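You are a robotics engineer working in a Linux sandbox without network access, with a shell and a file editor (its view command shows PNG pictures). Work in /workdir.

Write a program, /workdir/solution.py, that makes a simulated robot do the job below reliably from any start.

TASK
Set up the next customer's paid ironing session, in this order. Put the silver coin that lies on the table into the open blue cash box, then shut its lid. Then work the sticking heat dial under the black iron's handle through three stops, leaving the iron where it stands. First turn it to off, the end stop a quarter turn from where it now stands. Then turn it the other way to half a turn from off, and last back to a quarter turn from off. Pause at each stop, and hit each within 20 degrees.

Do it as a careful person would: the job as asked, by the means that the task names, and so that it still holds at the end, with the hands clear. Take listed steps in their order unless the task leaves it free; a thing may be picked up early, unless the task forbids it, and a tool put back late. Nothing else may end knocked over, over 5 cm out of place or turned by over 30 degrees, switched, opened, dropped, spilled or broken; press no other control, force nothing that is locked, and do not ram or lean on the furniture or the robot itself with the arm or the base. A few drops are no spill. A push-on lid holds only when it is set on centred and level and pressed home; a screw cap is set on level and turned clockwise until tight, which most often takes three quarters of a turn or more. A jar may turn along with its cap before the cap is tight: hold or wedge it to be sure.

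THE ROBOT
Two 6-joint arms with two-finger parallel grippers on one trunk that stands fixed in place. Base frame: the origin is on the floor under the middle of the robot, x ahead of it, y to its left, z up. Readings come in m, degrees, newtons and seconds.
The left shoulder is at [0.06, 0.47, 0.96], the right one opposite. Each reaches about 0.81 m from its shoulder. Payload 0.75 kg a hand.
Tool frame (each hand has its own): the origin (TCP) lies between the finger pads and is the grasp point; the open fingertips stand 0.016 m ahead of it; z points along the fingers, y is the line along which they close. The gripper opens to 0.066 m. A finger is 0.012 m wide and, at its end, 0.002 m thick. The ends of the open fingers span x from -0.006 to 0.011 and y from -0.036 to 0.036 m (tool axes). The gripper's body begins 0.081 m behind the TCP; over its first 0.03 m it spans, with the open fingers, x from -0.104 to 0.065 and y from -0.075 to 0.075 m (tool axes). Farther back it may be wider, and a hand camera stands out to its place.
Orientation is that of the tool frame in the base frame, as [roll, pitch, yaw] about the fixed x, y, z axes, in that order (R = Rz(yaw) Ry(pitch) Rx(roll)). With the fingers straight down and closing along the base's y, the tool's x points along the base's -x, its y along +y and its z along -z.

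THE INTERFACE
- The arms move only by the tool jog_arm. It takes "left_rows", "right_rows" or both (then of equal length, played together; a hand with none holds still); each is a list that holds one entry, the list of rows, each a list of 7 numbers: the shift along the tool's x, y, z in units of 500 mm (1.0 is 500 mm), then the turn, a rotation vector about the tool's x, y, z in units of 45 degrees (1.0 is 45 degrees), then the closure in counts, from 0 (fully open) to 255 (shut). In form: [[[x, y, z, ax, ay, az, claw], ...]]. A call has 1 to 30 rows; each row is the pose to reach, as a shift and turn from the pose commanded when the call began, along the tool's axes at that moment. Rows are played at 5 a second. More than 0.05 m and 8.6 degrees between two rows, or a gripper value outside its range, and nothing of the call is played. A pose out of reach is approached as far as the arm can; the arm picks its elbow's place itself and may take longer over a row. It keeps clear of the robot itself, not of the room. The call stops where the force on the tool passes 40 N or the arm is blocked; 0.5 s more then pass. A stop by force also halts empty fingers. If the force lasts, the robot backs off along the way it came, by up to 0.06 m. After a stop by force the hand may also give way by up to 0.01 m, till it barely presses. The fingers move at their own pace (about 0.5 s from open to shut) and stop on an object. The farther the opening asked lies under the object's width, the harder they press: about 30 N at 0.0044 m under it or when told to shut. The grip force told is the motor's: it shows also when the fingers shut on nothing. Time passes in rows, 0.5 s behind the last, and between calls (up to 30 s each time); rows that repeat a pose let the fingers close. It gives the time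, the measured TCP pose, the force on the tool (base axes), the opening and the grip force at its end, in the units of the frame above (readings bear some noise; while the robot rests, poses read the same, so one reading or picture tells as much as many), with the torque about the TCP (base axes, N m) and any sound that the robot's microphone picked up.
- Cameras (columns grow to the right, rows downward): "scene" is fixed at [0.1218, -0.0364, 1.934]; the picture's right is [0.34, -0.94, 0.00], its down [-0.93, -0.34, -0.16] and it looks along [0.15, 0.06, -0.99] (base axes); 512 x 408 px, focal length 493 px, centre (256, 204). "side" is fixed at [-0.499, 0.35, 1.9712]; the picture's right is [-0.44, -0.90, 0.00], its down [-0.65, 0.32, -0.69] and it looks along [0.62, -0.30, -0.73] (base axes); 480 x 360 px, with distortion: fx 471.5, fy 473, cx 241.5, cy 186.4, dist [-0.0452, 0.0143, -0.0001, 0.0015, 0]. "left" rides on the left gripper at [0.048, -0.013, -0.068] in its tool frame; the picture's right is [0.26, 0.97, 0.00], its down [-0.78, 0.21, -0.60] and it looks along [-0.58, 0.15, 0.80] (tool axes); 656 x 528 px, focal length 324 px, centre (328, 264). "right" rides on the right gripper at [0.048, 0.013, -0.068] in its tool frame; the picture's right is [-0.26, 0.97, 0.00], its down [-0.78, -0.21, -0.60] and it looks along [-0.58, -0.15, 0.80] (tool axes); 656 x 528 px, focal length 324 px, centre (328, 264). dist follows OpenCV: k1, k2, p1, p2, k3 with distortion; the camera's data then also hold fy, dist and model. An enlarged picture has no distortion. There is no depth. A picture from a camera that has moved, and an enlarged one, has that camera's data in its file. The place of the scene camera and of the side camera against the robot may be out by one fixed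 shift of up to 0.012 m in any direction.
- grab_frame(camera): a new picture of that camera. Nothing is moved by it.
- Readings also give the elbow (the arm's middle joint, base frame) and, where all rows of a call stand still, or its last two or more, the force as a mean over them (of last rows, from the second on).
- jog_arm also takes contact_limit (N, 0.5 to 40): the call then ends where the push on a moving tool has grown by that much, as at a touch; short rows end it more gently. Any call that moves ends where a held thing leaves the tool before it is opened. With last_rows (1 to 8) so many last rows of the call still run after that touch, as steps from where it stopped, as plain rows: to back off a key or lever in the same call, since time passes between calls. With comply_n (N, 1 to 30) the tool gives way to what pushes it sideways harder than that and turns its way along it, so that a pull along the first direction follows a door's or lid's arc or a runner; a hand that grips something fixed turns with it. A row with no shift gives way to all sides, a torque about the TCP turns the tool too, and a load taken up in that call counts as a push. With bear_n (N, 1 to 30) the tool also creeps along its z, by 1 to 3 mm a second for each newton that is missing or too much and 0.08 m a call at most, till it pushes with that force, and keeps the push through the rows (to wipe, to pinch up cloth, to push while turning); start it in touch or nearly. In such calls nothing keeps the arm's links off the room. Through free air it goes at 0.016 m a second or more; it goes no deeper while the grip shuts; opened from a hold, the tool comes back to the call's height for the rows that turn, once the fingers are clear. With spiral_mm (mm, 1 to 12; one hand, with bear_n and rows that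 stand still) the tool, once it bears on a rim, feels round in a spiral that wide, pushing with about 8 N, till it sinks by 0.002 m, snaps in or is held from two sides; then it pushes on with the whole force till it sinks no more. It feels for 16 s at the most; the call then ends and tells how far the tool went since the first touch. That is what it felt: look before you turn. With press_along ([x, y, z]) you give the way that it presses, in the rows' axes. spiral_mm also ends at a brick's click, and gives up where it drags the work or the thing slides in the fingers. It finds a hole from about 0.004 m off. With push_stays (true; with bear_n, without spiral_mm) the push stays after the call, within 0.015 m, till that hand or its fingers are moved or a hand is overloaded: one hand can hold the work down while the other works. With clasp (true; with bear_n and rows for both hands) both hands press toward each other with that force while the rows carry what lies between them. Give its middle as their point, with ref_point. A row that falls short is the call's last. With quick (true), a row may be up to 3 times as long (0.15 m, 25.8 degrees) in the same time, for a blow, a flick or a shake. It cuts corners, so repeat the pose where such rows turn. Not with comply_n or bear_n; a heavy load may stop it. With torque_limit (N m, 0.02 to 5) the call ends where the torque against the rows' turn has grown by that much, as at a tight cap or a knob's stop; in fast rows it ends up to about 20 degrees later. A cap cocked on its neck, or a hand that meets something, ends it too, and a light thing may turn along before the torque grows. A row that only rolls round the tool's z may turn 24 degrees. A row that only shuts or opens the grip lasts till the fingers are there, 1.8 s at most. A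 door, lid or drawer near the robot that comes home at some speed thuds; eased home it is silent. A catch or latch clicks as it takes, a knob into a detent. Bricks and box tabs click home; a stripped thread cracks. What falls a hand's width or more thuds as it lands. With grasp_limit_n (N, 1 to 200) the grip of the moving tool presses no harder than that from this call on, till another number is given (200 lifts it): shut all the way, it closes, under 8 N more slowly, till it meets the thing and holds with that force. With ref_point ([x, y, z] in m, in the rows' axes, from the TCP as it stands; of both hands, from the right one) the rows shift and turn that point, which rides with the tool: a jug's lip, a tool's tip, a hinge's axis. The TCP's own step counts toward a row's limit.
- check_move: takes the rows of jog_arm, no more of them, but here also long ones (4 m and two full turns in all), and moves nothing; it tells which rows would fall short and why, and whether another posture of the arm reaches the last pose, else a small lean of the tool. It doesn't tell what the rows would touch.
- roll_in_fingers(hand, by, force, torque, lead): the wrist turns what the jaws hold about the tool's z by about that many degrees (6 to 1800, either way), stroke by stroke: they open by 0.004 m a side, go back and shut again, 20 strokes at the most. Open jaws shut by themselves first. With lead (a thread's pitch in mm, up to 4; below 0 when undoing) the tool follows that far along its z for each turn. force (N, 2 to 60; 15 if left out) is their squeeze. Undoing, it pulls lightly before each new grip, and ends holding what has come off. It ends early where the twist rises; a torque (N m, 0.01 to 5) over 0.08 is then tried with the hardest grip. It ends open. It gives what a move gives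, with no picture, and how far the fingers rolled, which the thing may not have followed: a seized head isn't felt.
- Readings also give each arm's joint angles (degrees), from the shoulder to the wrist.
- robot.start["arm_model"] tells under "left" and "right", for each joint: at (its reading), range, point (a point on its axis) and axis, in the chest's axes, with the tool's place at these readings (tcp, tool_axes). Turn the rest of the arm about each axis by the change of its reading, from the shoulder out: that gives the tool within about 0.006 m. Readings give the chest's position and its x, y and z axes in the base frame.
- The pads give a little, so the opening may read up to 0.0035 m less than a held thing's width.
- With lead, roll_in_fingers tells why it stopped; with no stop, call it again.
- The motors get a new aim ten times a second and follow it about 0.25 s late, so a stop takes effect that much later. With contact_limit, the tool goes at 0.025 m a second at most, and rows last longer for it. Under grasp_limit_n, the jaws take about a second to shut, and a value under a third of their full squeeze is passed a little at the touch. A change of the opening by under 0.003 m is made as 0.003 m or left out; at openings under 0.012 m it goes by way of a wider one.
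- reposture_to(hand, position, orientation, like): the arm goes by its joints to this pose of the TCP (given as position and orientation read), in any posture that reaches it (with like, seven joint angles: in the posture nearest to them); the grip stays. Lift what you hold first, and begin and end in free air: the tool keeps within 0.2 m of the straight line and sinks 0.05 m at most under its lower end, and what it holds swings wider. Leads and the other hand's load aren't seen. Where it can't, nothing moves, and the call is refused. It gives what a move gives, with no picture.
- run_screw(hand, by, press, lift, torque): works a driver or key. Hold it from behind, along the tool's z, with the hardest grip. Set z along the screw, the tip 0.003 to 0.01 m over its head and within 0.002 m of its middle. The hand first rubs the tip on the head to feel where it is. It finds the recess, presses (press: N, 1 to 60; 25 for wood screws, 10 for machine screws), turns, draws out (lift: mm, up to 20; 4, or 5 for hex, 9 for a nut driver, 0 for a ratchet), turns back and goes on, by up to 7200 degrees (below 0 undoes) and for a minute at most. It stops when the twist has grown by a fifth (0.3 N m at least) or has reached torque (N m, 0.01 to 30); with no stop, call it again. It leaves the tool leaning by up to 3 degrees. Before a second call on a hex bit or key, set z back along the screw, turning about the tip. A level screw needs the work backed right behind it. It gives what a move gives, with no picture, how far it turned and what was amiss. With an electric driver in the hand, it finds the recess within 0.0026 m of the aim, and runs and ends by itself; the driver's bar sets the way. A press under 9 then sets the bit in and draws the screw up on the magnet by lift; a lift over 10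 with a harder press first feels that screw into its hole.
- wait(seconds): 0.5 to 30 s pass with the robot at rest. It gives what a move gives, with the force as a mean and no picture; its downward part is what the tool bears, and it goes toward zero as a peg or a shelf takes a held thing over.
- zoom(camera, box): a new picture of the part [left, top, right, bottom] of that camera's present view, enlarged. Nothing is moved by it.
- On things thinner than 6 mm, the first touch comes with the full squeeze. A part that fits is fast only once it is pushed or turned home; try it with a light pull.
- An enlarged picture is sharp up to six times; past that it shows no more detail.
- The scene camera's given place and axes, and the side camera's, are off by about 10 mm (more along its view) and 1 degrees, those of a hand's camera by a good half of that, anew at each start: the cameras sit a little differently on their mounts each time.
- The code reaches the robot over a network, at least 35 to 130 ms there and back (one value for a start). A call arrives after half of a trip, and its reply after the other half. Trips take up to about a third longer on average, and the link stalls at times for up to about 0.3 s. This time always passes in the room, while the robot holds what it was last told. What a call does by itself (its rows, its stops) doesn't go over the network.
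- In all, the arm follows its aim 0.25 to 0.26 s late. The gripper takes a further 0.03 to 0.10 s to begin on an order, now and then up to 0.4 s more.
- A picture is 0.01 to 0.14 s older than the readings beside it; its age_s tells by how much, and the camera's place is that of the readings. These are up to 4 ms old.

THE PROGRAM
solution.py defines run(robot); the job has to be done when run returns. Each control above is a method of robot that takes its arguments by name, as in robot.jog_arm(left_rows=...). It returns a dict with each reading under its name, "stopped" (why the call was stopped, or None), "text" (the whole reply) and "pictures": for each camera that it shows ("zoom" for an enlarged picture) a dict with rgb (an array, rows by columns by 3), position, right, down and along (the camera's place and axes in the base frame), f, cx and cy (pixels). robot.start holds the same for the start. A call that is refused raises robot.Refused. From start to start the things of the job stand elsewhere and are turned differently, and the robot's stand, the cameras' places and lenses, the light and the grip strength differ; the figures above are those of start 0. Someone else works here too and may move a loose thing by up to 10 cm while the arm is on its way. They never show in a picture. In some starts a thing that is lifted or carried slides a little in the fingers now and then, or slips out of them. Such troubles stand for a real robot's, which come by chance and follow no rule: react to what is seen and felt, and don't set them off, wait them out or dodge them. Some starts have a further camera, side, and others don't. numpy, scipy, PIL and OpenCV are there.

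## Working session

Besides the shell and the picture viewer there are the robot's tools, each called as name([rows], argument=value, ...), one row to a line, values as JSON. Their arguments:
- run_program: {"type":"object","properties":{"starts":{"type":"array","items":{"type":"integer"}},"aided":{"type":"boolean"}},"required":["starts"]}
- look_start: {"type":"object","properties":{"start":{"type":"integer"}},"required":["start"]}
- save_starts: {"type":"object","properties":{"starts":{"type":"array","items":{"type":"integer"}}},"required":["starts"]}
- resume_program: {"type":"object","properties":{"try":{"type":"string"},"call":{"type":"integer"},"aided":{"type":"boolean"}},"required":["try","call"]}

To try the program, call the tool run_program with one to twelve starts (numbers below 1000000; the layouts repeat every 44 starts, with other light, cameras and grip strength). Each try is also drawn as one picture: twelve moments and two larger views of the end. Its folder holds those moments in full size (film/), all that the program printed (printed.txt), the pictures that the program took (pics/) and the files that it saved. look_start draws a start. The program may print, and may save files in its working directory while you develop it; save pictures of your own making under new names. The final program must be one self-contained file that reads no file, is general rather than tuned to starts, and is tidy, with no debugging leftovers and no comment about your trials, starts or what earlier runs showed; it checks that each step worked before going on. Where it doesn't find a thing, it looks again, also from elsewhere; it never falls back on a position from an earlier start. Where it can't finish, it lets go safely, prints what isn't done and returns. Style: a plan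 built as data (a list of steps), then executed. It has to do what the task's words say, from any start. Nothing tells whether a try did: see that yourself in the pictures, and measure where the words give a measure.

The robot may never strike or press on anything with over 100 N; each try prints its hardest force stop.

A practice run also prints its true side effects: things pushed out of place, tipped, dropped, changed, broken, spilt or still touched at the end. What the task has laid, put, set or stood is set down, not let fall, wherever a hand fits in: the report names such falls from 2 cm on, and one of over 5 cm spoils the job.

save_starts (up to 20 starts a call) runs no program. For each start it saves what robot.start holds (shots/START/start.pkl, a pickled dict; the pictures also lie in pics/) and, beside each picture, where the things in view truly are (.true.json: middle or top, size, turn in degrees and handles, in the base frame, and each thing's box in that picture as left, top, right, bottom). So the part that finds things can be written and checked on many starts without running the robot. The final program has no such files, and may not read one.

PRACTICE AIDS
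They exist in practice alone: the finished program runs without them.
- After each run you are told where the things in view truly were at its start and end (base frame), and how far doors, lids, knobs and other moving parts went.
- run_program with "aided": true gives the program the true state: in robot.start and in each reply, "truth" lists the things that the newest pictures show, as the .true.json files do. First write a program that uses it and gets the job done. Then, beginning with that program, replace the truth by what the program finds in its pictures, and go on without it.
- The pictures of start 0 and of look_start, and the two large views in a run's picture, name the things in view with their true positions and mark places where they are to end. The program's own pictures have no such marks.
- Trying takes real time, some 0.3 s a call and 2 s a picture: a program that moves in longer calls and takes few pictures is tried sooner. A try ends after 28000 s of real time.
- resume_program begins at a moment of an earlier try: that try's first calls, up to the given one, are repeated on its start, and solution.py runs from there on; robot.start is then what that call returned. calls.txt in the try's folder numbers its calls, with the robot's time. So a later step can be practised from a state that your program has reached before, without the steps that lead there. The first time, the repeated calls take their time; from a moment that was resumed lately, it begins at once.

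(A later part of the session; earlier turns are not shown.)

View /workdir/dev/t.png

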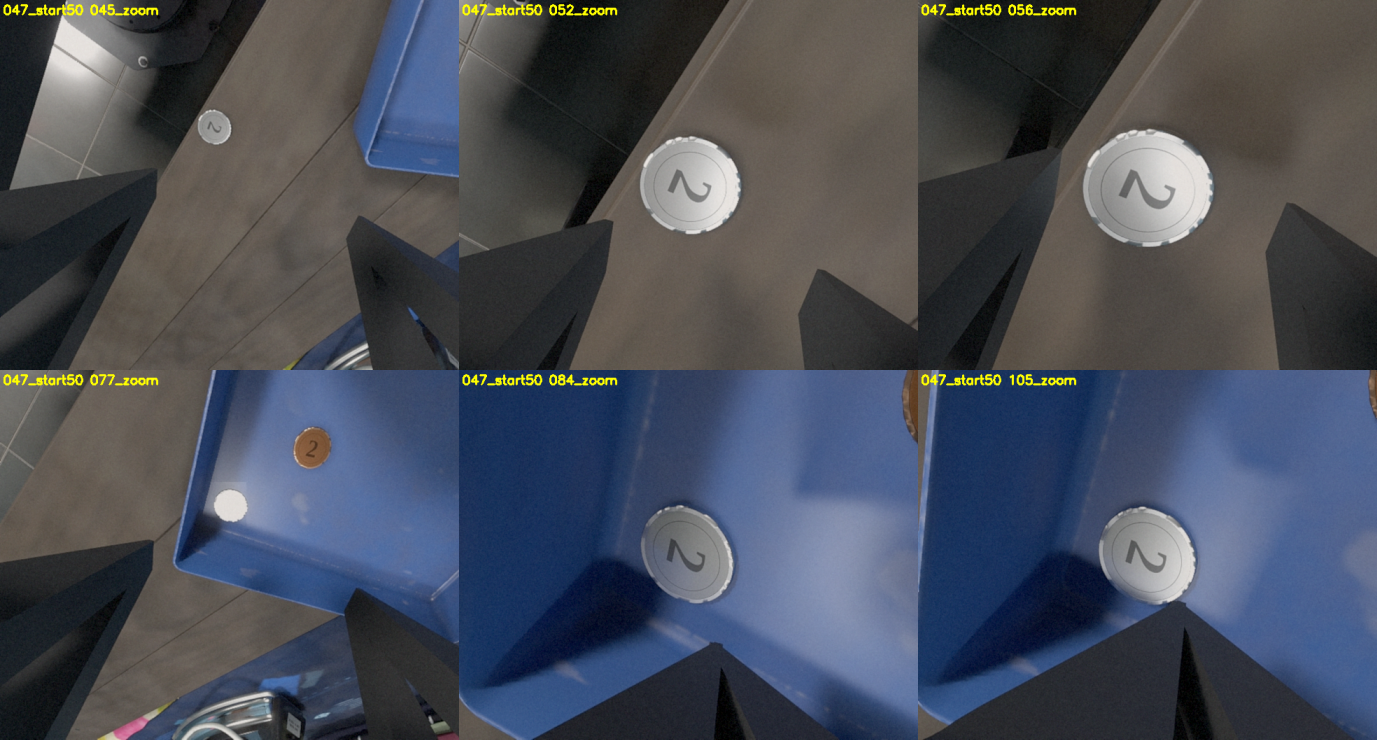

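```bash
cd /workdir && ls . src dev runs | head -150 && wc -l src/*.py && cat dev/mk.sh dev/final.py dev/ed.py
```

```text
.:
__pycache__
dev
pics
runs
shots
solution.py
src
start0

dev:
boxuse.pkl
calbox.py
calbox2.py
coinset.pkl
coinset.py
dialfit.py
dialref.py
e1.py
e10.py
e11.py
e12.py
e13.py
e14.py
e2.py
e3.py
e4.py
e5.py
e6.py
e7.py
e8.py
e9.py
ed.py
final.py
fing.py
fits.pkl
fits2.pkl
fm.png
jm.py
land.py
land2.py
lib0.py
lib1.py
lint.py
load.py
log.py
m0.png
m1.png
m2.png
m3.png
mk.sh
mont.py
only_dial.py
only_open.py
ortho.py
probe.py
reg.py
s.py
show.py
show10.py
strokes.py
summ.py
summ2.py
t.png
t2.png
tb.py
tc.py
td.py
test_drag.py
test_drop.py
ti.py
tile.py
tips.py
tips2.py
tp.py

runs:
002_start1
006_start1
007_start17
008_start17
008_start3
009_start17
010_start0
010_start10
010_start12
010_start2
010_start20
010_start26
010_start39
010_start40
010_start41
010_start43
010_start6
010_start8
011_start26
012_start26
012_start3
012_start9
013_start14
013_start26
014_start26
014_start9
015_start26
015_start39
015_start6
016_start39
017_start39
018_start26
018_start39
019_start39
020_start10
020_start39
021_start10
021_start39
022_start4
023_start14
023_start15
023_start27
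023_start29
023_start37
023_start4
023_start41
023_start43
024_start4
024_start43
025_start4
026_start10
026_start12
026_start13
026_start14
026_start17
026_start18
026_start2
026_start20
026_start22
026_start3
026_start6
026_start8
027_start3
028_start13
028_start2
028_start22
028_start3
029_start1
029_start10
029_start17
029_start24
029_start26
029_start33
   98 src/a_base.py
  124 src/b_view.py
  293 src/c_arm.py
  100 src/d_dial.py
   88 src/e_coin.py
  167 src/f_box.py
   52 src/g_iron.py
  130 src/h_plan.py
  477 src/i_job.py
 1529 total
#!/bin/bash
cd /workdir; cat "$@" > solution.py
import glob,re,sys
s=''.join(open(f).read()+'\n\n' for f in sorted(glob.glob('/workdir/src/[a-i]_*.py')))
s='\n'.join(l for l in s.split('\n') if not re.match(r'\s*(log\(|dump\(|if stopped: log\(|view\.(quality|share|fits) =)',l))
s=re.sub(r'\n{4,}','\n\n\n',s).rstrip()+'\n'
open(sys.argv[1] if len(sys.argv)>1 else '/workdir/solution.py','w').write(s)
def sub(f,a,b):
    f='/workdir/src/'+f; s=open(f).read(); assert s.count(a)==1,(f,s.count(a),a); open(f,'w').write(s.replace(a,b))
A,H,J='c_arm.py','h_plan.py','i_job.py'
```

```bash
cd /workdir && cat src/i_job.py
```

```text
# ---------------------------------------------------------------- the job

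BOX_AREA, IRON_AREA = np.array([0.38, 0.2, TABLE_Z]), np.array([0.58, -0.22, TABLE_Z])
COIN_AREAS = [np.array([0.37, y, TABLE_Z]) for y in (-0.13, 0.15)]
COIN_SCALES = (0.8, 0.87, 0.93, 1, 1.07, 1.15, 1.24)
COIN_APPROACH = ((0.09, 0.06, 0.025), (0.035, 0.03, 0.015), (0.012, 0.02, 0.012))  # way left, search radius, slack
RELAY_COST, DRAG_COST, HANDICAP = 50, 75, 60  # on the scale of the stances' costs
LAST_STROKE, PAUSE = 22, 2.5


def unknown_up_to(z):
    return [Solid(np.zeros(3), np.eye(3), [0.18, -1, 0], [1, 1, z])]


def check(stopped, arm):
    if stopped:
        raise Failure(f"the {arm.name} arm was stopped: {stopped}")


class Job:
    """What is known of the room, and the steps that change it."""

    def __init__(self, robot):
        self.robot = robot
        self.arms = [Arm(robot, name) for name in ("left", "right")]
        self.box = self.iron = self.coin = self.index = self.dial_arm = self.stance = None
        self.measured_by, self.copper, self.latched, self.dial_touched = None, [], False, False
        self.laid, self.patience = False, 5  # whether the coin was set down; rounds left to take it out of the box
        self.press = 5.0  # N, of the fingertips on the dial
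        self.handicap = dict.fromkeys(self.arms, 0)  # grows each time that an arm cannot take the coin to the box

    @property
    def solids(self):
        return ((self.box.solids if self.box else unknown_up_to(1.0))
                + (self.iron.solids if self.iron else unknown_up_to(0.89)))

    def other(self, arm):
        return self.arms[arm is self.arms[0]]

    # ---- making room and looking

    def park(self, arm):
        p = arm.shoulder * [0, 1.2, 0] + [0.25, 0, 1.17]
        if np.linalg.norm(arm.p - p) > 0.03:
            arm.travel(p, tool_axes(arm.facing(p)), self.solids)

    def visit(self, arm, point, distance, aside):
        """Go to two places from which an arm's camera sees a point, one for each turn of the loop."""
        self.park(self.other(arm))
        visited = []
        for p, R in viewpoints(arm, point, distance, aside, self.solids):
            if len(visited) < 2 and all(np.linalg.norm(p - q) > 0.3 * distance for q in visited):
                visited.append(p)
                arm.travel(p, R, self.solids, claw=OPEN)
                yield

    def views(self, spots, radius):
        """Pictures of the table around some spots: from the fixed cameras first, then from the hands."""
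        for arm in self.arms:
            self.park(arm)
        for camera, spot in product(("scene", "side"), spots):
            if camera in self.robot.start["pictures"]:
                yield View(enlarge(self.robot, camera, View(self.robot.start["pictures"][camera]), spot, radius)), spot
        for spot in spots:
            for arm in sorted(self.arms, key=lambda arm: np.linalg.norm(arm.shoulder - spot)):
                for _ in self.visit(arm, spot, 0.44, 0.4):
                    yield arm.look(), spot

    def find_box(self):
        for view, spot in self.views([BOX_AREA], 0.4):
            box = find_box(view, spot, 0.3, self.box)
            dump("scenebox", view, self, None)
            if box:
                self.box = Box(view.on_plane(view.project(box.p), TABLE_Z), rot_z(bearing(box.R[:, 0])), box.lid)
                self.measured_by = None
                log("box", self.box.p, bearing(box.R[:, 0]), box.lid, view.fits[0][0])
                return
        raise Failure("the cash box is nowhere to be seen")

    def find_iron(self):
        for view, spot in self.views([IRON_AREA], 0.3):
            for score, iron in find_irons(view, spot, 0.28)[:1]:
                log("iron", iron.p, iron.heading, score)
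                if score > 0.7:
                    self.iron = iron
                    return
        raise Failure("the iron is nowhere to be seen")

    def inspect_box(self, arm):
        """Measure the box with an arm's own camera, so that it is known as that arm reaches it."""
        middle = self.box.p + self.box.R @ ([0, 0.02, 0.06] if self.box.lid else [0, 0, 0.1])
        for _ in self.visit(arm, middle, 0.36, 0.42):
            view = arm.look()
            box = find_box(view, self.box.p, 0.15, self.box)
            dump("inspect", view, self, arm)
            log("inspect", arm.name, box and (bearing(box.R[:, 0]), box.lid), [round(f[0]) for f in view.fits[:3]])
            if box:
                p, turn = arm.level(box.p, box.R[:, 2])
                self.box = Box(np.r_[p[:2], TABLE_Z], rot_z(bearing(turn @ box.R[:, 0])), box.lid)
                self.measured_by, self.copper = arm, copper_on_floor(view, box) if box.lid else []
                log("  box", self.box.p, np.degrees(arm.lean), len(self.copper))
                return True
        return False

    def measure_box(self, arm):
        if not self.inspect_box(arm):
            self.find_box()
            if not self.inspect_box(arm):
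                raise Failure("the hand's camera does not find the cash box")

    def see_box_open(self):
        """Take a closer look at a box that seems shut."""
        if not self.box.lid:
            self.measure_box(min(self.arms, key=lambda arm: np.linalg.norm(arm.shoulder - self.box.p)))
        if not self.box.lid:
            raise Failure("its lid is shut")

    # ---- the coin

    def coin_guesses(self):
        """Where the coin was last seen, then whatever looks like it on the table."""
        if self.coin is not None:
            yield self.coin
            self.find_box()
        for view, spot in self.views(COIN_AREAS, 0.2):
            for contrast, middle in silver_discs(view, spot + COIN_TOP, 0.24)[:2]:
                if contrast > 0.22 and 0.19 < middle[0] < 0.6:
                    log("candidate", contrast, middle)
                    yield np.r_[middle[:2], TABLE_Z]

    def sight_coin(self, arm, guess, radius):
        """The middle of the coin's underside as an arm's camera sees it near a guess, or None."""
        view = arm.look_at(guess, radius + 0.015)
        discs = silver_discs(view, guess + COIN_TOP, radius, COIN_SCALES)
        for _, middle in discs[:3]:
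            face = fit_coin(view, middle)
            if face:
                coin = arm.level(*face)[0] - COIN_TOP
                log("  ring", coin, np.degrees(arm.lean))
                return coin
        log("  no ring", discs[:1])
        plain = [view.on_plane(view.project(middle), (guess + COIN_TOP)[2]) - COIN_TOP
                 for contrast, middle in discs if contrast > 0.33]
        return min(plain, key=lambda coin: np.linalg.norm(coin - guess), default=None)

    def put_cost(self, arm):
        return pinch_stance(arm, box_spots(self.box, self.copper), self.solids)[0]

    def drag_stance(self, arm, coin):
        spots = [p for _, p in box_spots(self.box, self.copper)] if self.box.holds(coin) else table_spots(self.box)
        return drag_stance(arm, coin, spots, self.solids)

    def best_arm(self, coin):
        def cost(arm):
            take = pinch_stance(arm, [(0, coin)], self.solids)[0]
            if take > DRAG_COST:
                take = min(take, DRAG_COST + self.drag_stance(arm, coin)[0] / 2)
            log("  cost", arm.name, take, puts[arm])
            return min(take, 300) + min(puts[arm], puts[self.other(arm)] + RELAY_COST, 300) + self.handicap[arm]

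        puts = {arm: self.put_cost(arm) for arm in self.arms}
        return min(self.arms, key=cost)

    def locate_coin(self):
        """Find the coin with the camera of the arm that is best placed for it. Returns that arm."""
        for guess in self.coin_guesses():
            arm = self.best_arm(guess)
            self.inspect_box(arm)
            for _ in self.visit(arm, guess, 0.25, 0.27):
                self.coin = self.sight_coin(arm, guess, 0.13)
                if self.coin is not None:
                    shift = (self.coin - guess) * [1, 1, 0]
                    if self.measured_by is not arm and np.linalg.norm(shift) < 0.05:
                        self.box, self.measured_by = Box(self.box.p + shift, self.box.R, self.box.lid), arm
                    return arm
        raise Failure("the coin is nowhere to be seen")

    def approach_coin(self, arm, R, claw, offset=0):
        """Bring the fingertips to just above the coin, looking at it on the way."""
        arm.travel(*touching(self.coin + offset, R, 0.09), self.solids, claw=claw)
        for back, radius, slack in COIN_APPROACH[:2 if claw == SHUT else 3]:
            arm.move(*touching(self.coin + offset, R, back), within=0.003)
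            seen = self.sight_coin(arm, self.coin, radius)
            if seen is None or np.linalg.norm((seen - self.coin)[:2]) > slack:
                raise Failure("the coin is not where it was")
            self.coin = seen

    def drag(self, arm, offset, way, R):
        """Draw the coin out of a cramped place under the shut fingertips."""
        log("drag", arm.name, way, R[:, 2])
        self.approach_coin(arm, R, SHUT, offset)
        arm.move(*touching(self.coin + offset, R, 0.008), within=0.002, step=0.008)
        p, _ = arm.settle(*touching(self.coin + offset + COIN_TOP, R))
        self.coin = self.coin + way
        check(arm.follow(line((p, R), (p + way, R), 0.004), push=-UP * 3), arm)
        arm.withdraw()

    def pinch(self, arm, R):
        """Take the coin by its rim, with the fingertips resting on the table beside it."""
        self.approach_coin(arm, R, AJAR)
        ahead, aim = np.cross(R[:, 1], UP), self.coin
        for _ in range(4):
            arm.move(*touching(aim, R, 0.006), within=0.0012, step=0.005)
            p, _ = arm.settle(*touching(aim, R))
            seen = self.sight_coin(arm, arm.tip, 0.02)
            if seen is None:
                raise Failure("the coin is not between the fingers")
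            miss = seen - arm.tip
            log("  miss", miss @ ahead * 1000, miss @ R[:, 1] * 1000)
            if abs(miss @ ahead) < (0.0013 if abs(R[2, 0]) > 0.25 else 0.002) and abs(miss @ R[:, 1]) < 0.005:
                break
            aim = np.r_[(aim + seen + miss)[:2] / 2, arm.tip[2]]
            arm.rise(0.006)
        else:
            raise Failure("the fingers do not come to rest beside the coin")
        self.laid = False
        check(arm.follow([(p - UP * 0.001, R)] * 2, push=-UP * 4, claw=SHUT), arm)
        arm.rise(0.012)
        log("  width", arm.width)
        if not arm.holds_coin:
            raise Failure("the fingers missed the coin")
        arm.move(*touching(aim, R, 0.05))

    def lay(self, arm, spots):
        """Set the held coin down on the best of some spots, near ones preferred, and see it lie there."""
        spots = [(cost + np.linalg.norm(spot - arm.tip) * 100, spot) for cost, spot in spots]
        _, stance = pinch_stance(arm, spots, self.solids, arm.coordinates(arm.p, arm.R)[3])
        if stance is None:
            raise Failure("the hand does not fit in to lay the coin down")
        spot, R = stance
        log("lay", arm.name, round(_), spot)
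        above, near = touching(spot, R, 0.072), touching(spot, R, 0.018)
        try:
            arm.travel(*above, self.solids, onward=line(above, near, 0.014))
            p, _ = arm.settle(*touching(spot, R), force=2.5)
        finally:
            self.coin = np.r_[arm.tip[:2], spot[2]]  # held or not, it is below the fingers
        log("  rests", (p - touching(spot, R)[0])[2] * 1000, arm.width)
        if not arm.holds_coin:
            raise Failure("the coin slipped from the fingers")
        arm.follow([(p + UP * 0.0005, R)] * 2)
        arm.follow([(p + UP * 0.001, R)] * 3, claw=AJAR)
        self.laid = True
        arm.withdraw()
        self.coin = self.sight_coin(arm, spot, 0.035)
        if self.coin is None:
            raise Failure("the coin is not to be seen where it was laid")

    def put_down(self):
        """Lay the coin on the table if a hand still holds it."""
        for arm in self.arms:
            if arm.holds_coin:
                self.lay(arm, [(0, p) for p in table_spots(self.box)])

    def put_coin_in_box(self):
        """Get the coin set down in the box. One that slips is taken up again, wherever it has landed."""
        self.put_down()
        for _ in range(6):
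            arm = self.locate_coin()
            other, inside = self.other(arm), self.box.holds(self.coin)
            self.patience -= inside
            if inside and (self.laid or self.patience < 0):
                if not self.laid:
                    print("The coin fell into the box and could not be taken up again to be set down.")
                return
            cost, stance = pinch_stance(arm, [(0, self.coin)], self.solids)
            log("pinch", arm.name, cost, stance and np.degrees(np.arcsin(-stance[1][2, 0])), self.box.body.local(self.coin))
            if cost > DRAG_COST + self.handicap[arm]:
                self.handicap[arm] += HANDICAP
                _, dragging = self.drag_stance(arm, self.coin)
                if dragging:
                    self.drag(arm, *dragging)
                    continue
            if stance is None:
                raise Failure("no hand fits in at the coin")
            self.pinch(arm, stance[1])
            if inside or self.put_cost(arm) < self.put_cost(other) + RELAY_COST + self.handicap[other]:
                self.lay(arm, box_spots(self.box, self.copper))
                self.measure_box(arm)
                if self.box.holds(self.coin):
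                    return
            else:
                self.lay(arm, [(pinch_stance(other, [(0, p)], self.solids)[0], p) for p in table_spots(self.box)])
                self.handicap[arm] += HANDICAP
        raise Failure("the coin does not get to the box")

    # ---- the lid

    def tip_lid(self, arm):
        """Push the open lid from behind until it swings down."""
        box, clicks = self.box, arm.clicks
        _, stance = lid_stance(arm, box)
        if stance is None:
            raise Failure("no hand fits in behind the lid")
        log("lid", arm.name, round(_), stance[:2])
        p, R = lid_pose(box, stance, box.lid, LID_GAP)
        arm.travel(p - R[:, 2] * 0.04, R, self.solids, claw=SHUT)
        arm.move(p, R)
        arm.move(*lid_pose(box, stance, box.lid, 0.015), step=0.01)
        for angles in np.arange(box.lid + 4, 53, -2).reshape(4, -1):
            check(arm.follow([lid_pose(box, stance, angle) for angle in angles]), arm)
            log("  ", angles[-1], arm.clicks - clicks)
            if arm.clicks > clicks:
                break
        arm.withdraw()
        self.latched = arm.clicks > clicks

    def press_lid(self, arm):
        """Press the lowered lid home near its front edge."""
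        point, clicks = self.box.p + self.box.R @ [0, -0.05, Box.HEIGHT + Box.LID_TOP], arm.clicks
        _, R = touch_stance(arm, [point], self.iron.solids)
        if R is None:
            raise Failure("no hand reaches the front of the lid")
        arm.travel(*touching(point, R, 0.06), self.solids, claw=SHUT)
        arm.move(*touching(point, R, 0.025), step=0.01)
        p, _ = arm.settle(*touching(point, R))
        for force in (8, 14, 20, 27):
            if arm.clicks > clicks or arm.follow([(p - UP * 0.002, R)] * 3, push=-UP * force):
                break
        arm.withdraw()

    def shut_lid(self):
        arm = min(self.arms, key=lambda arm: lid_stance(arm, Box(self.box.p, self.box.R, Box.LID_OPEN))[0])
        self.measure_box(arm)
        if self.box.lid:
            self.tip_lid(arm)
            self.measure_box(arm)
        if self.box.lid:
            raise Failure("the lid is still open")
        if not self.latched:
            self.press_lid(arm)

    # ---- the dial

    def read_dial(self, arm, radius):
        """Learn where the dial is, and return its angle from off."""
        view = arm.look_at(self.iron.p, radius + 0.028)
        dial = find_dial(view, self.iron.p, radius)
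        if dial is None:
            log("  no dial", view.quality)
            return None
        silk = bearing(dial[1][:, 0])
        if not self.dial_touched:
            self.index = silk
        askew = wrap(2 * (self.index - self.iron.heading)) / 2
        if abs(askew) > 25:
            return None
        self.iron = Iron(arm.level(dial[0], dial[1][:, 2])[0], self.iron.heading + askew)
        log("  dial", self.iron.p, "index %.1f" % self.index, "angle %.1f" % (wrap(silk - self.index) + 90), "q %.1f" % view.quality, now(arm))
        return wrap(silk - self.index) + 90

    def reach_dial(self):
        """Bring shut fingertips to hover beside the dial."""
        arm = min(self.arms, key=lambda arm: dial_stance(arm, self.iron, self.box.solids)[0])
        self.park(self.other(arm))
        for distance in (0.22, 0.17, 0.26):
            _, stance = dial_stance(arm, self.iron, self.box.solids)
            if stance is None:
                break
            arm.travel(*arm.viewpoint(self.iron.p, distance, 0.27, stance[1], 30), self.solids, claw=SHUT)
            if self.read_dial(arm, 0.06) is not None:
                _, self.stance = dial_stance(arm, self.iron, self.box.solids)
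                log("dial", arm.name, _, self.stance, arm.facing(self.iron.p))
                arm.move(*dial_pose(self.iron.p, self.stance, 0, DIAL_HOVER))
                self.dial_arm = arm
                return
        self.find_iron()
        raise Failure("the dial is not to be seen")

    def stroke(self, arm, turn):
        """Drag the dial's top round with the fingertips. The arc keeps to wherever they have come to rest."""
        def at(*place):
            return dial_pose(self.iron.p, self.stance, *place)

        def contact():
            x, y, z = (arm.tip - self.iron.p) @ rot_z(self.stance[0])
            log("    tip", bearing([-x, -y]), z * 1e3, np.hypot(x, y) * 1e3, (arm.force @ rot_z(self.stance[0])).round(), now(arm))
            return bearing([-x, -y]), z, np.hypot(x, y)

        log("   stroke", turn)
        self.dial_touched = True
        arm.move(*at(-turn / 2, 0.014))
        arm.move(*at(-turn / 2, 0.004), within=0.001, step=0.004)
        stopped = arm.follow([at(-turn / 2, z) for z in (0.0025, 0.001, 0, 0, 0)],
                             push=np.outer([0, 0, 0.3, 0.7, 1], -UP * self.press))
        angle, height, radius = contact()
        start, lag = angle, 0
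        for goal in start + turn * np.array([0.35, 0.7, 1, 1]):
            if stopped or abs(lag) > 20 or (start + turn - angle) * np.sign(turn) < 4:
                break
            radius += np.clip(DIAL_ARM - radius, -0.0005, 0.0005)
            arc = np.linspace(angle + lag, goal + lag, 5)[[1, 2, 3, 4, 4]]
            stopped = arm.follow([at(a, height - 0.0005, radius) for a in arc], push=-UP * self.press)
            angle, height, radius = contact()
            lag = (arc[-1] - angle + lag) / 2
        arm.follow([at(angle, height + z, radius) for z in (0, 0.002, 0.005, 0.009, 0.014)])
        arm.move(*at(0, DIAL_HOVER))

    def dial_angle(self):
        angle = self.read_dial(self.dial_arm, 0.022)
        if angle is None:
            raise Failure("the dial cannot be read")
        return angle

    def turn_dial(self, target):
        """Turn the dial stroke by stroke, the last one short so as not to overshoot, and pause at the stop."""
        if self.dial_arm is None:
            self.reach_dial()
        angle = self.dial_angle()
        for _ in range(12):
            left = target - angle
            if abs(left) < 7:
                self.robot.wait(seconds=PAUSE)
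                return
            turn = (left - np.sign(left) * LAST_STROKE * (abs(left) > 1.5 * LAST_STROKE)) / DIAL_FOLLOWS
            turn /= np.ceil(abs(turn) / (2 * DIAL_SWING))
            before, place = angle, self.iron.p
            self.stroke(self.dial_arm, turn)
            angle = self.dial_angle()
            slipped, shoved = (angle - before) / turn < 0.4, np.linalg.norm((self.iron.p - place)[:2]) > 0.0015
            self.press = np.clip(self.press + (1 if slipped else -1 if shoved else 0), 3, 9)
            log("   press", self.press)
        raise Failure("the dial does not follow")

    # ---- ending a step

    def back_out(self):
        """Draw the hands back from whatever they are near."""
        self.dial_arm = None
        for arm in self.arms:
            if arm.room([(arm.p, arm.R)], [*self.solids, TABLE])[0] < 0.03 and arm.p[2] < 1.05:
                arm.withdraw()

    def clear_hands(self):
        self.back_out()
        self.put_down()
        for arm in self.arms:
            self.park(arm)


Step = namedtuple("Step", "goal action arguments tries")

PLAN = [
    Step("find the cash box", Job.find_box, (), 1),
    Step("find the iron", Job.find_iron, (), 1),
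    Step("find the cash box open", Job.see_box_open, (), 2),
    Step("put the coin into the cash box", Job.put_coin_in_box, (), 10),
    Step("shut the lid", Job.shut_lid, (), 3),
    Step("turn the dial to off", Job.turn_dial, (0,), 3),
    Step("turn the dial to half a turn from off", Job.turn_dial, (180,), 3),
    Step("turn the dial back to a quarter turn from off", Job.turn_dial, (90,), 3),
    Step("take the hands clear", Job.clear_hands, (), 2),
]


def attempt(job, step):
    for repeat in range(step.tries):
        try:
            if repeat:
                job.back_out()
            step.action(job, *step.arguments)
            return True
        except Exception as trouble:  # whatever it was, the hands must still be taken clear
            print(f"Trying to {step.goal}: {trouble}.")
    return False


def run(robot):
    job = Job(robot)
    for done, step in enumerate(PLAN):
        if not attempt(job, step):
            print("Not done: " + "; ".join(step.goal for step in PLAN[done:]) + ".")
            attempt(job, PLAN[-1])
            return
    print("Done.")
```

```bash
cd /workdir && cat src/h_plan.py
```

```text
# ---------------------------------------------------------------- choosing how to stand

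LID_GAP = 0.05
DIAL_ARM, DIAL_TILT, DIAL_SWING, DIAL_HOVER = 0.0213, 42, 35, 0.04
DIAL_FOLLOWS = 0.9  # the share of the fingertips' arc that the dial turns


def cheapest(options):
    """Of (base cost, function giving the further cost, value), the lowest (cost, value); the value may be None."""
    best = np.inf, None
    for base, further, value in sorted(options, key=lambda option: option[0]):
        if base >= best[0]:
            break
        best = min(best, (base + further(value), value), key=lambda option: option[0])
    return best


def reach_in(arm, point, R, solids, width):
    """What speaks against bringing the fingertips down onto a point."""
    pose = touching(point, R)
    if not arm.reaches(*pose) or arm.room([pose], [TABLE, STAND], fingers=False)[0] < 0.018:
        return np.inf
    return arm.awkwardness([touching(point, R, back) for back in (0, 0.03, 0.06, 0.09)], solids, width=width)


def pinch_stance(arm, spots, solids, twist=0.0):
    """Of spots (cost, point), the best one to pinch or lay a coin at with about a twist: (cost, (point, axes))."""
    cost, best = cheapest((cost + max(tilt, -1.5 * tilt) + abs(offset - twist) / 6,
                           lambda o: reach_in(arm, o[0], tool_axes(*o[1:]), solids, 0.037),
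                           (point, arm.facing(point) + offset, tilt))
                          for cost, point in spots for offset in range(-160, 161, 10) for tilt in range(-35, 41, 5))
    return cost, best and (best[0], tool_axes(*best[1:]))


def touch_stance(arm, points, solids):
    """How shut fingers best touch all of some points, steeply enough for their pads to bear: (cost, axes)."""
    return cheapest((tilt + abs(twist) / 6 + abs(offset) / 12,
                     lambda R: max(reach_in(arm, p, R, solids, 0) for p in points),
                     tool_axes(arm.facing(points[0]) + offset, tilt, offset - twist))
                    for tilt in range(0, 41, 8) for offset in (range(-180, 180, 20) if tilt else [0])
                    for twist in range(-150, 151, 30))


def drag_stance(arm, coin, spots, solids):
    """How to draw a coin toward one of some spots: (cost, (where to touch it from its middle, way, axes))."""
    def clearance(points):
        return np.min([solid.distance(points) for solid in solids])

    touch = max(coin + circle(12) * 0.006, key=clearance)
    spots = [(np.linalg.norm(p - coin) * 200, p) for p in spots
             if clearance(np.linspace(coin, p, 12)[1:]) > min(clearance(coin), 0.02)]
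    _, target = pinch_stance(arm, spots, solids)
    for longest in (0.08, 0.03) if target else ():
        way = (target[0] - coin) * [1, 1, 0]
        way *= longest / max(np.linalg.norm(way), longest)
        cost, R = touch_stance(arm, [touch + way * share for share in (0, 0.5, 1)], solids)
        if R is not None:
            return cost, (touch - coin, way, R)
    return np.inf, None


def box_spots(box, taken):
    """Places on the box's floor away from those taken (in the box's frame); those near the middle cost least."""
    return [(np.hypot(x, y) * 60, box.p + box.R @ [x, y, Box.FLOOR])
            for x in np.linspace(-0.075, 0.075, 7) for y in np.linspace(-0.04, 0.04, 5)
            if all(np.hypot(x - u, y - v) > 0.03 for u, v, _ in taken)]


def table_spots(box):
    """Places on the table between the arms that are well away from the box."""
    spots = [np.array([x, y, TABLE_Z]) for x in (0.29, 0.35, 0.41) for y in np.arange(-0.18, 0.13, 0.05)]
    return [p for p in spots if box.body.distance(p) > 0.05]


def lid_pose(box, stance, angle, gap=0.0):
    """The pose with the fingertips on the back of the lid as it stands at an angle, or a level gap behind it."""
    along, radius, R = stance
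    on_lid = box.hinge + box.R @ rot([-np.radians(angle), 0, 0]) @ [along, -radius, Box.LID_TOP]
    return touching(on_lid + box.R[:, 1] * gap, R)


def lid_stance(arm, box):
    """How to tip the open lid over from behind with shut fingers: (cost, (along the hinge, radius, axes))."""
    states = {angle: Box(box.p, box.R, angle).solids for angle in (105, 90, 75, 60, 45)}

    def further(stance):
        p, R = lid_pose(box, stance, box.lid, LID_GAP)
        cost = arm.awkwardness([(p, R), (p - R[:, 2] * 0.04, R)], box.solids + [STAND], width=0)
        for angle in (105, 90, 75, 60) if cost < np.inf else ():
            swinging = states[angle] + states[angle - 15]
            cost += arm.awkwardness([lid_pose(box, stance, angle, 0.01)], swinging, fingers=False) / 4
        return cost

    facing = arm.facing(box.hinge)
    return cheapest((abs(along) * 200 + (0.15 - radius) * 500 + tilt + (abs(offset) + abs(spin)) / 8, further,
                     (along, radius, tool_axes(facing + offset, tilt, spin)))
                    for along in (0, -0.05, 0.05, -0.1, 0.1) for radius in (0.15, 0.12) for offset in range(-75, 76, 25)
                    for tilt in range(0, 49, 8) for spin in (0, -45, 45, -90, 90))


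def dial_pose(dial, stance, angle, height=0.0, radius=DIAL_ARM):
    """The pose with the fingertips on the dial's top, at an angle from its open side, or drawn up and back."""
    side, heading = stance
    offset = rot_z(side + angle) @ [-radius, 0, height] - rot_z(heading)[:, 0] * 0.8 * max(height - 0.004, 0)
    return touching(dial + offset, tool_axes(heading, DIAL_TILT))


def dial_stance(arm, iron, solids):
    """How to reach in under the iron's handle: (cost, (bearing square to the iron, heading))."""
    def further(stance):
        poses = [dial_pose(iron.p, stance, *at) for at in ((-DIAL_SWING, 0), (DIAL_SWING, 0), (0, DIAL_HOVER))]
        return arm.awkwardness(poses, solids, width=0)

    sides, facing = [iron.heading + turn for turn in (-90, 90)], arm.facing(iron.p)
    return cheapest((abs(offset) + max(abs(wrap(side + offset - facing)) - 45, 0) * 2, further, (side, side + offset))
                    for side in sides for offset in range(-35, 36, 5))


def viewpoints(arm, point, distance, aside, solids):
    """Poses from which the hand camera sees a point: those with the clearest sight first, then the most upright."""
    around, found = point + np.vstack([circle(8) * 0.03, circle(8) * 0.012]), []
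    around = around[np.min([solid.distance(around) for solid in solids], axis=0) > 0]
    for tilt, offset in product(range(0, 41, 10), range(-150, 151, 30)):
        p, R = arm.viewpoint(point, distance, aside, arm.facing(point) + offset, tilt)
        if arm.reaches(p, R) and arm.room([(p, R)], [*solids, TABLE], width=0.066)[0] > 0.04:
            hidden = np.any([solid.hides(around, p + R @ arm.mount.position) for solid in solids], axis=0)
            found.append((hidden.sum(), tilt + abs(offset) / 3, (p, R)))
    return [pose for *_, pose in sorted(found, key=lambda option: option[:2])]
```

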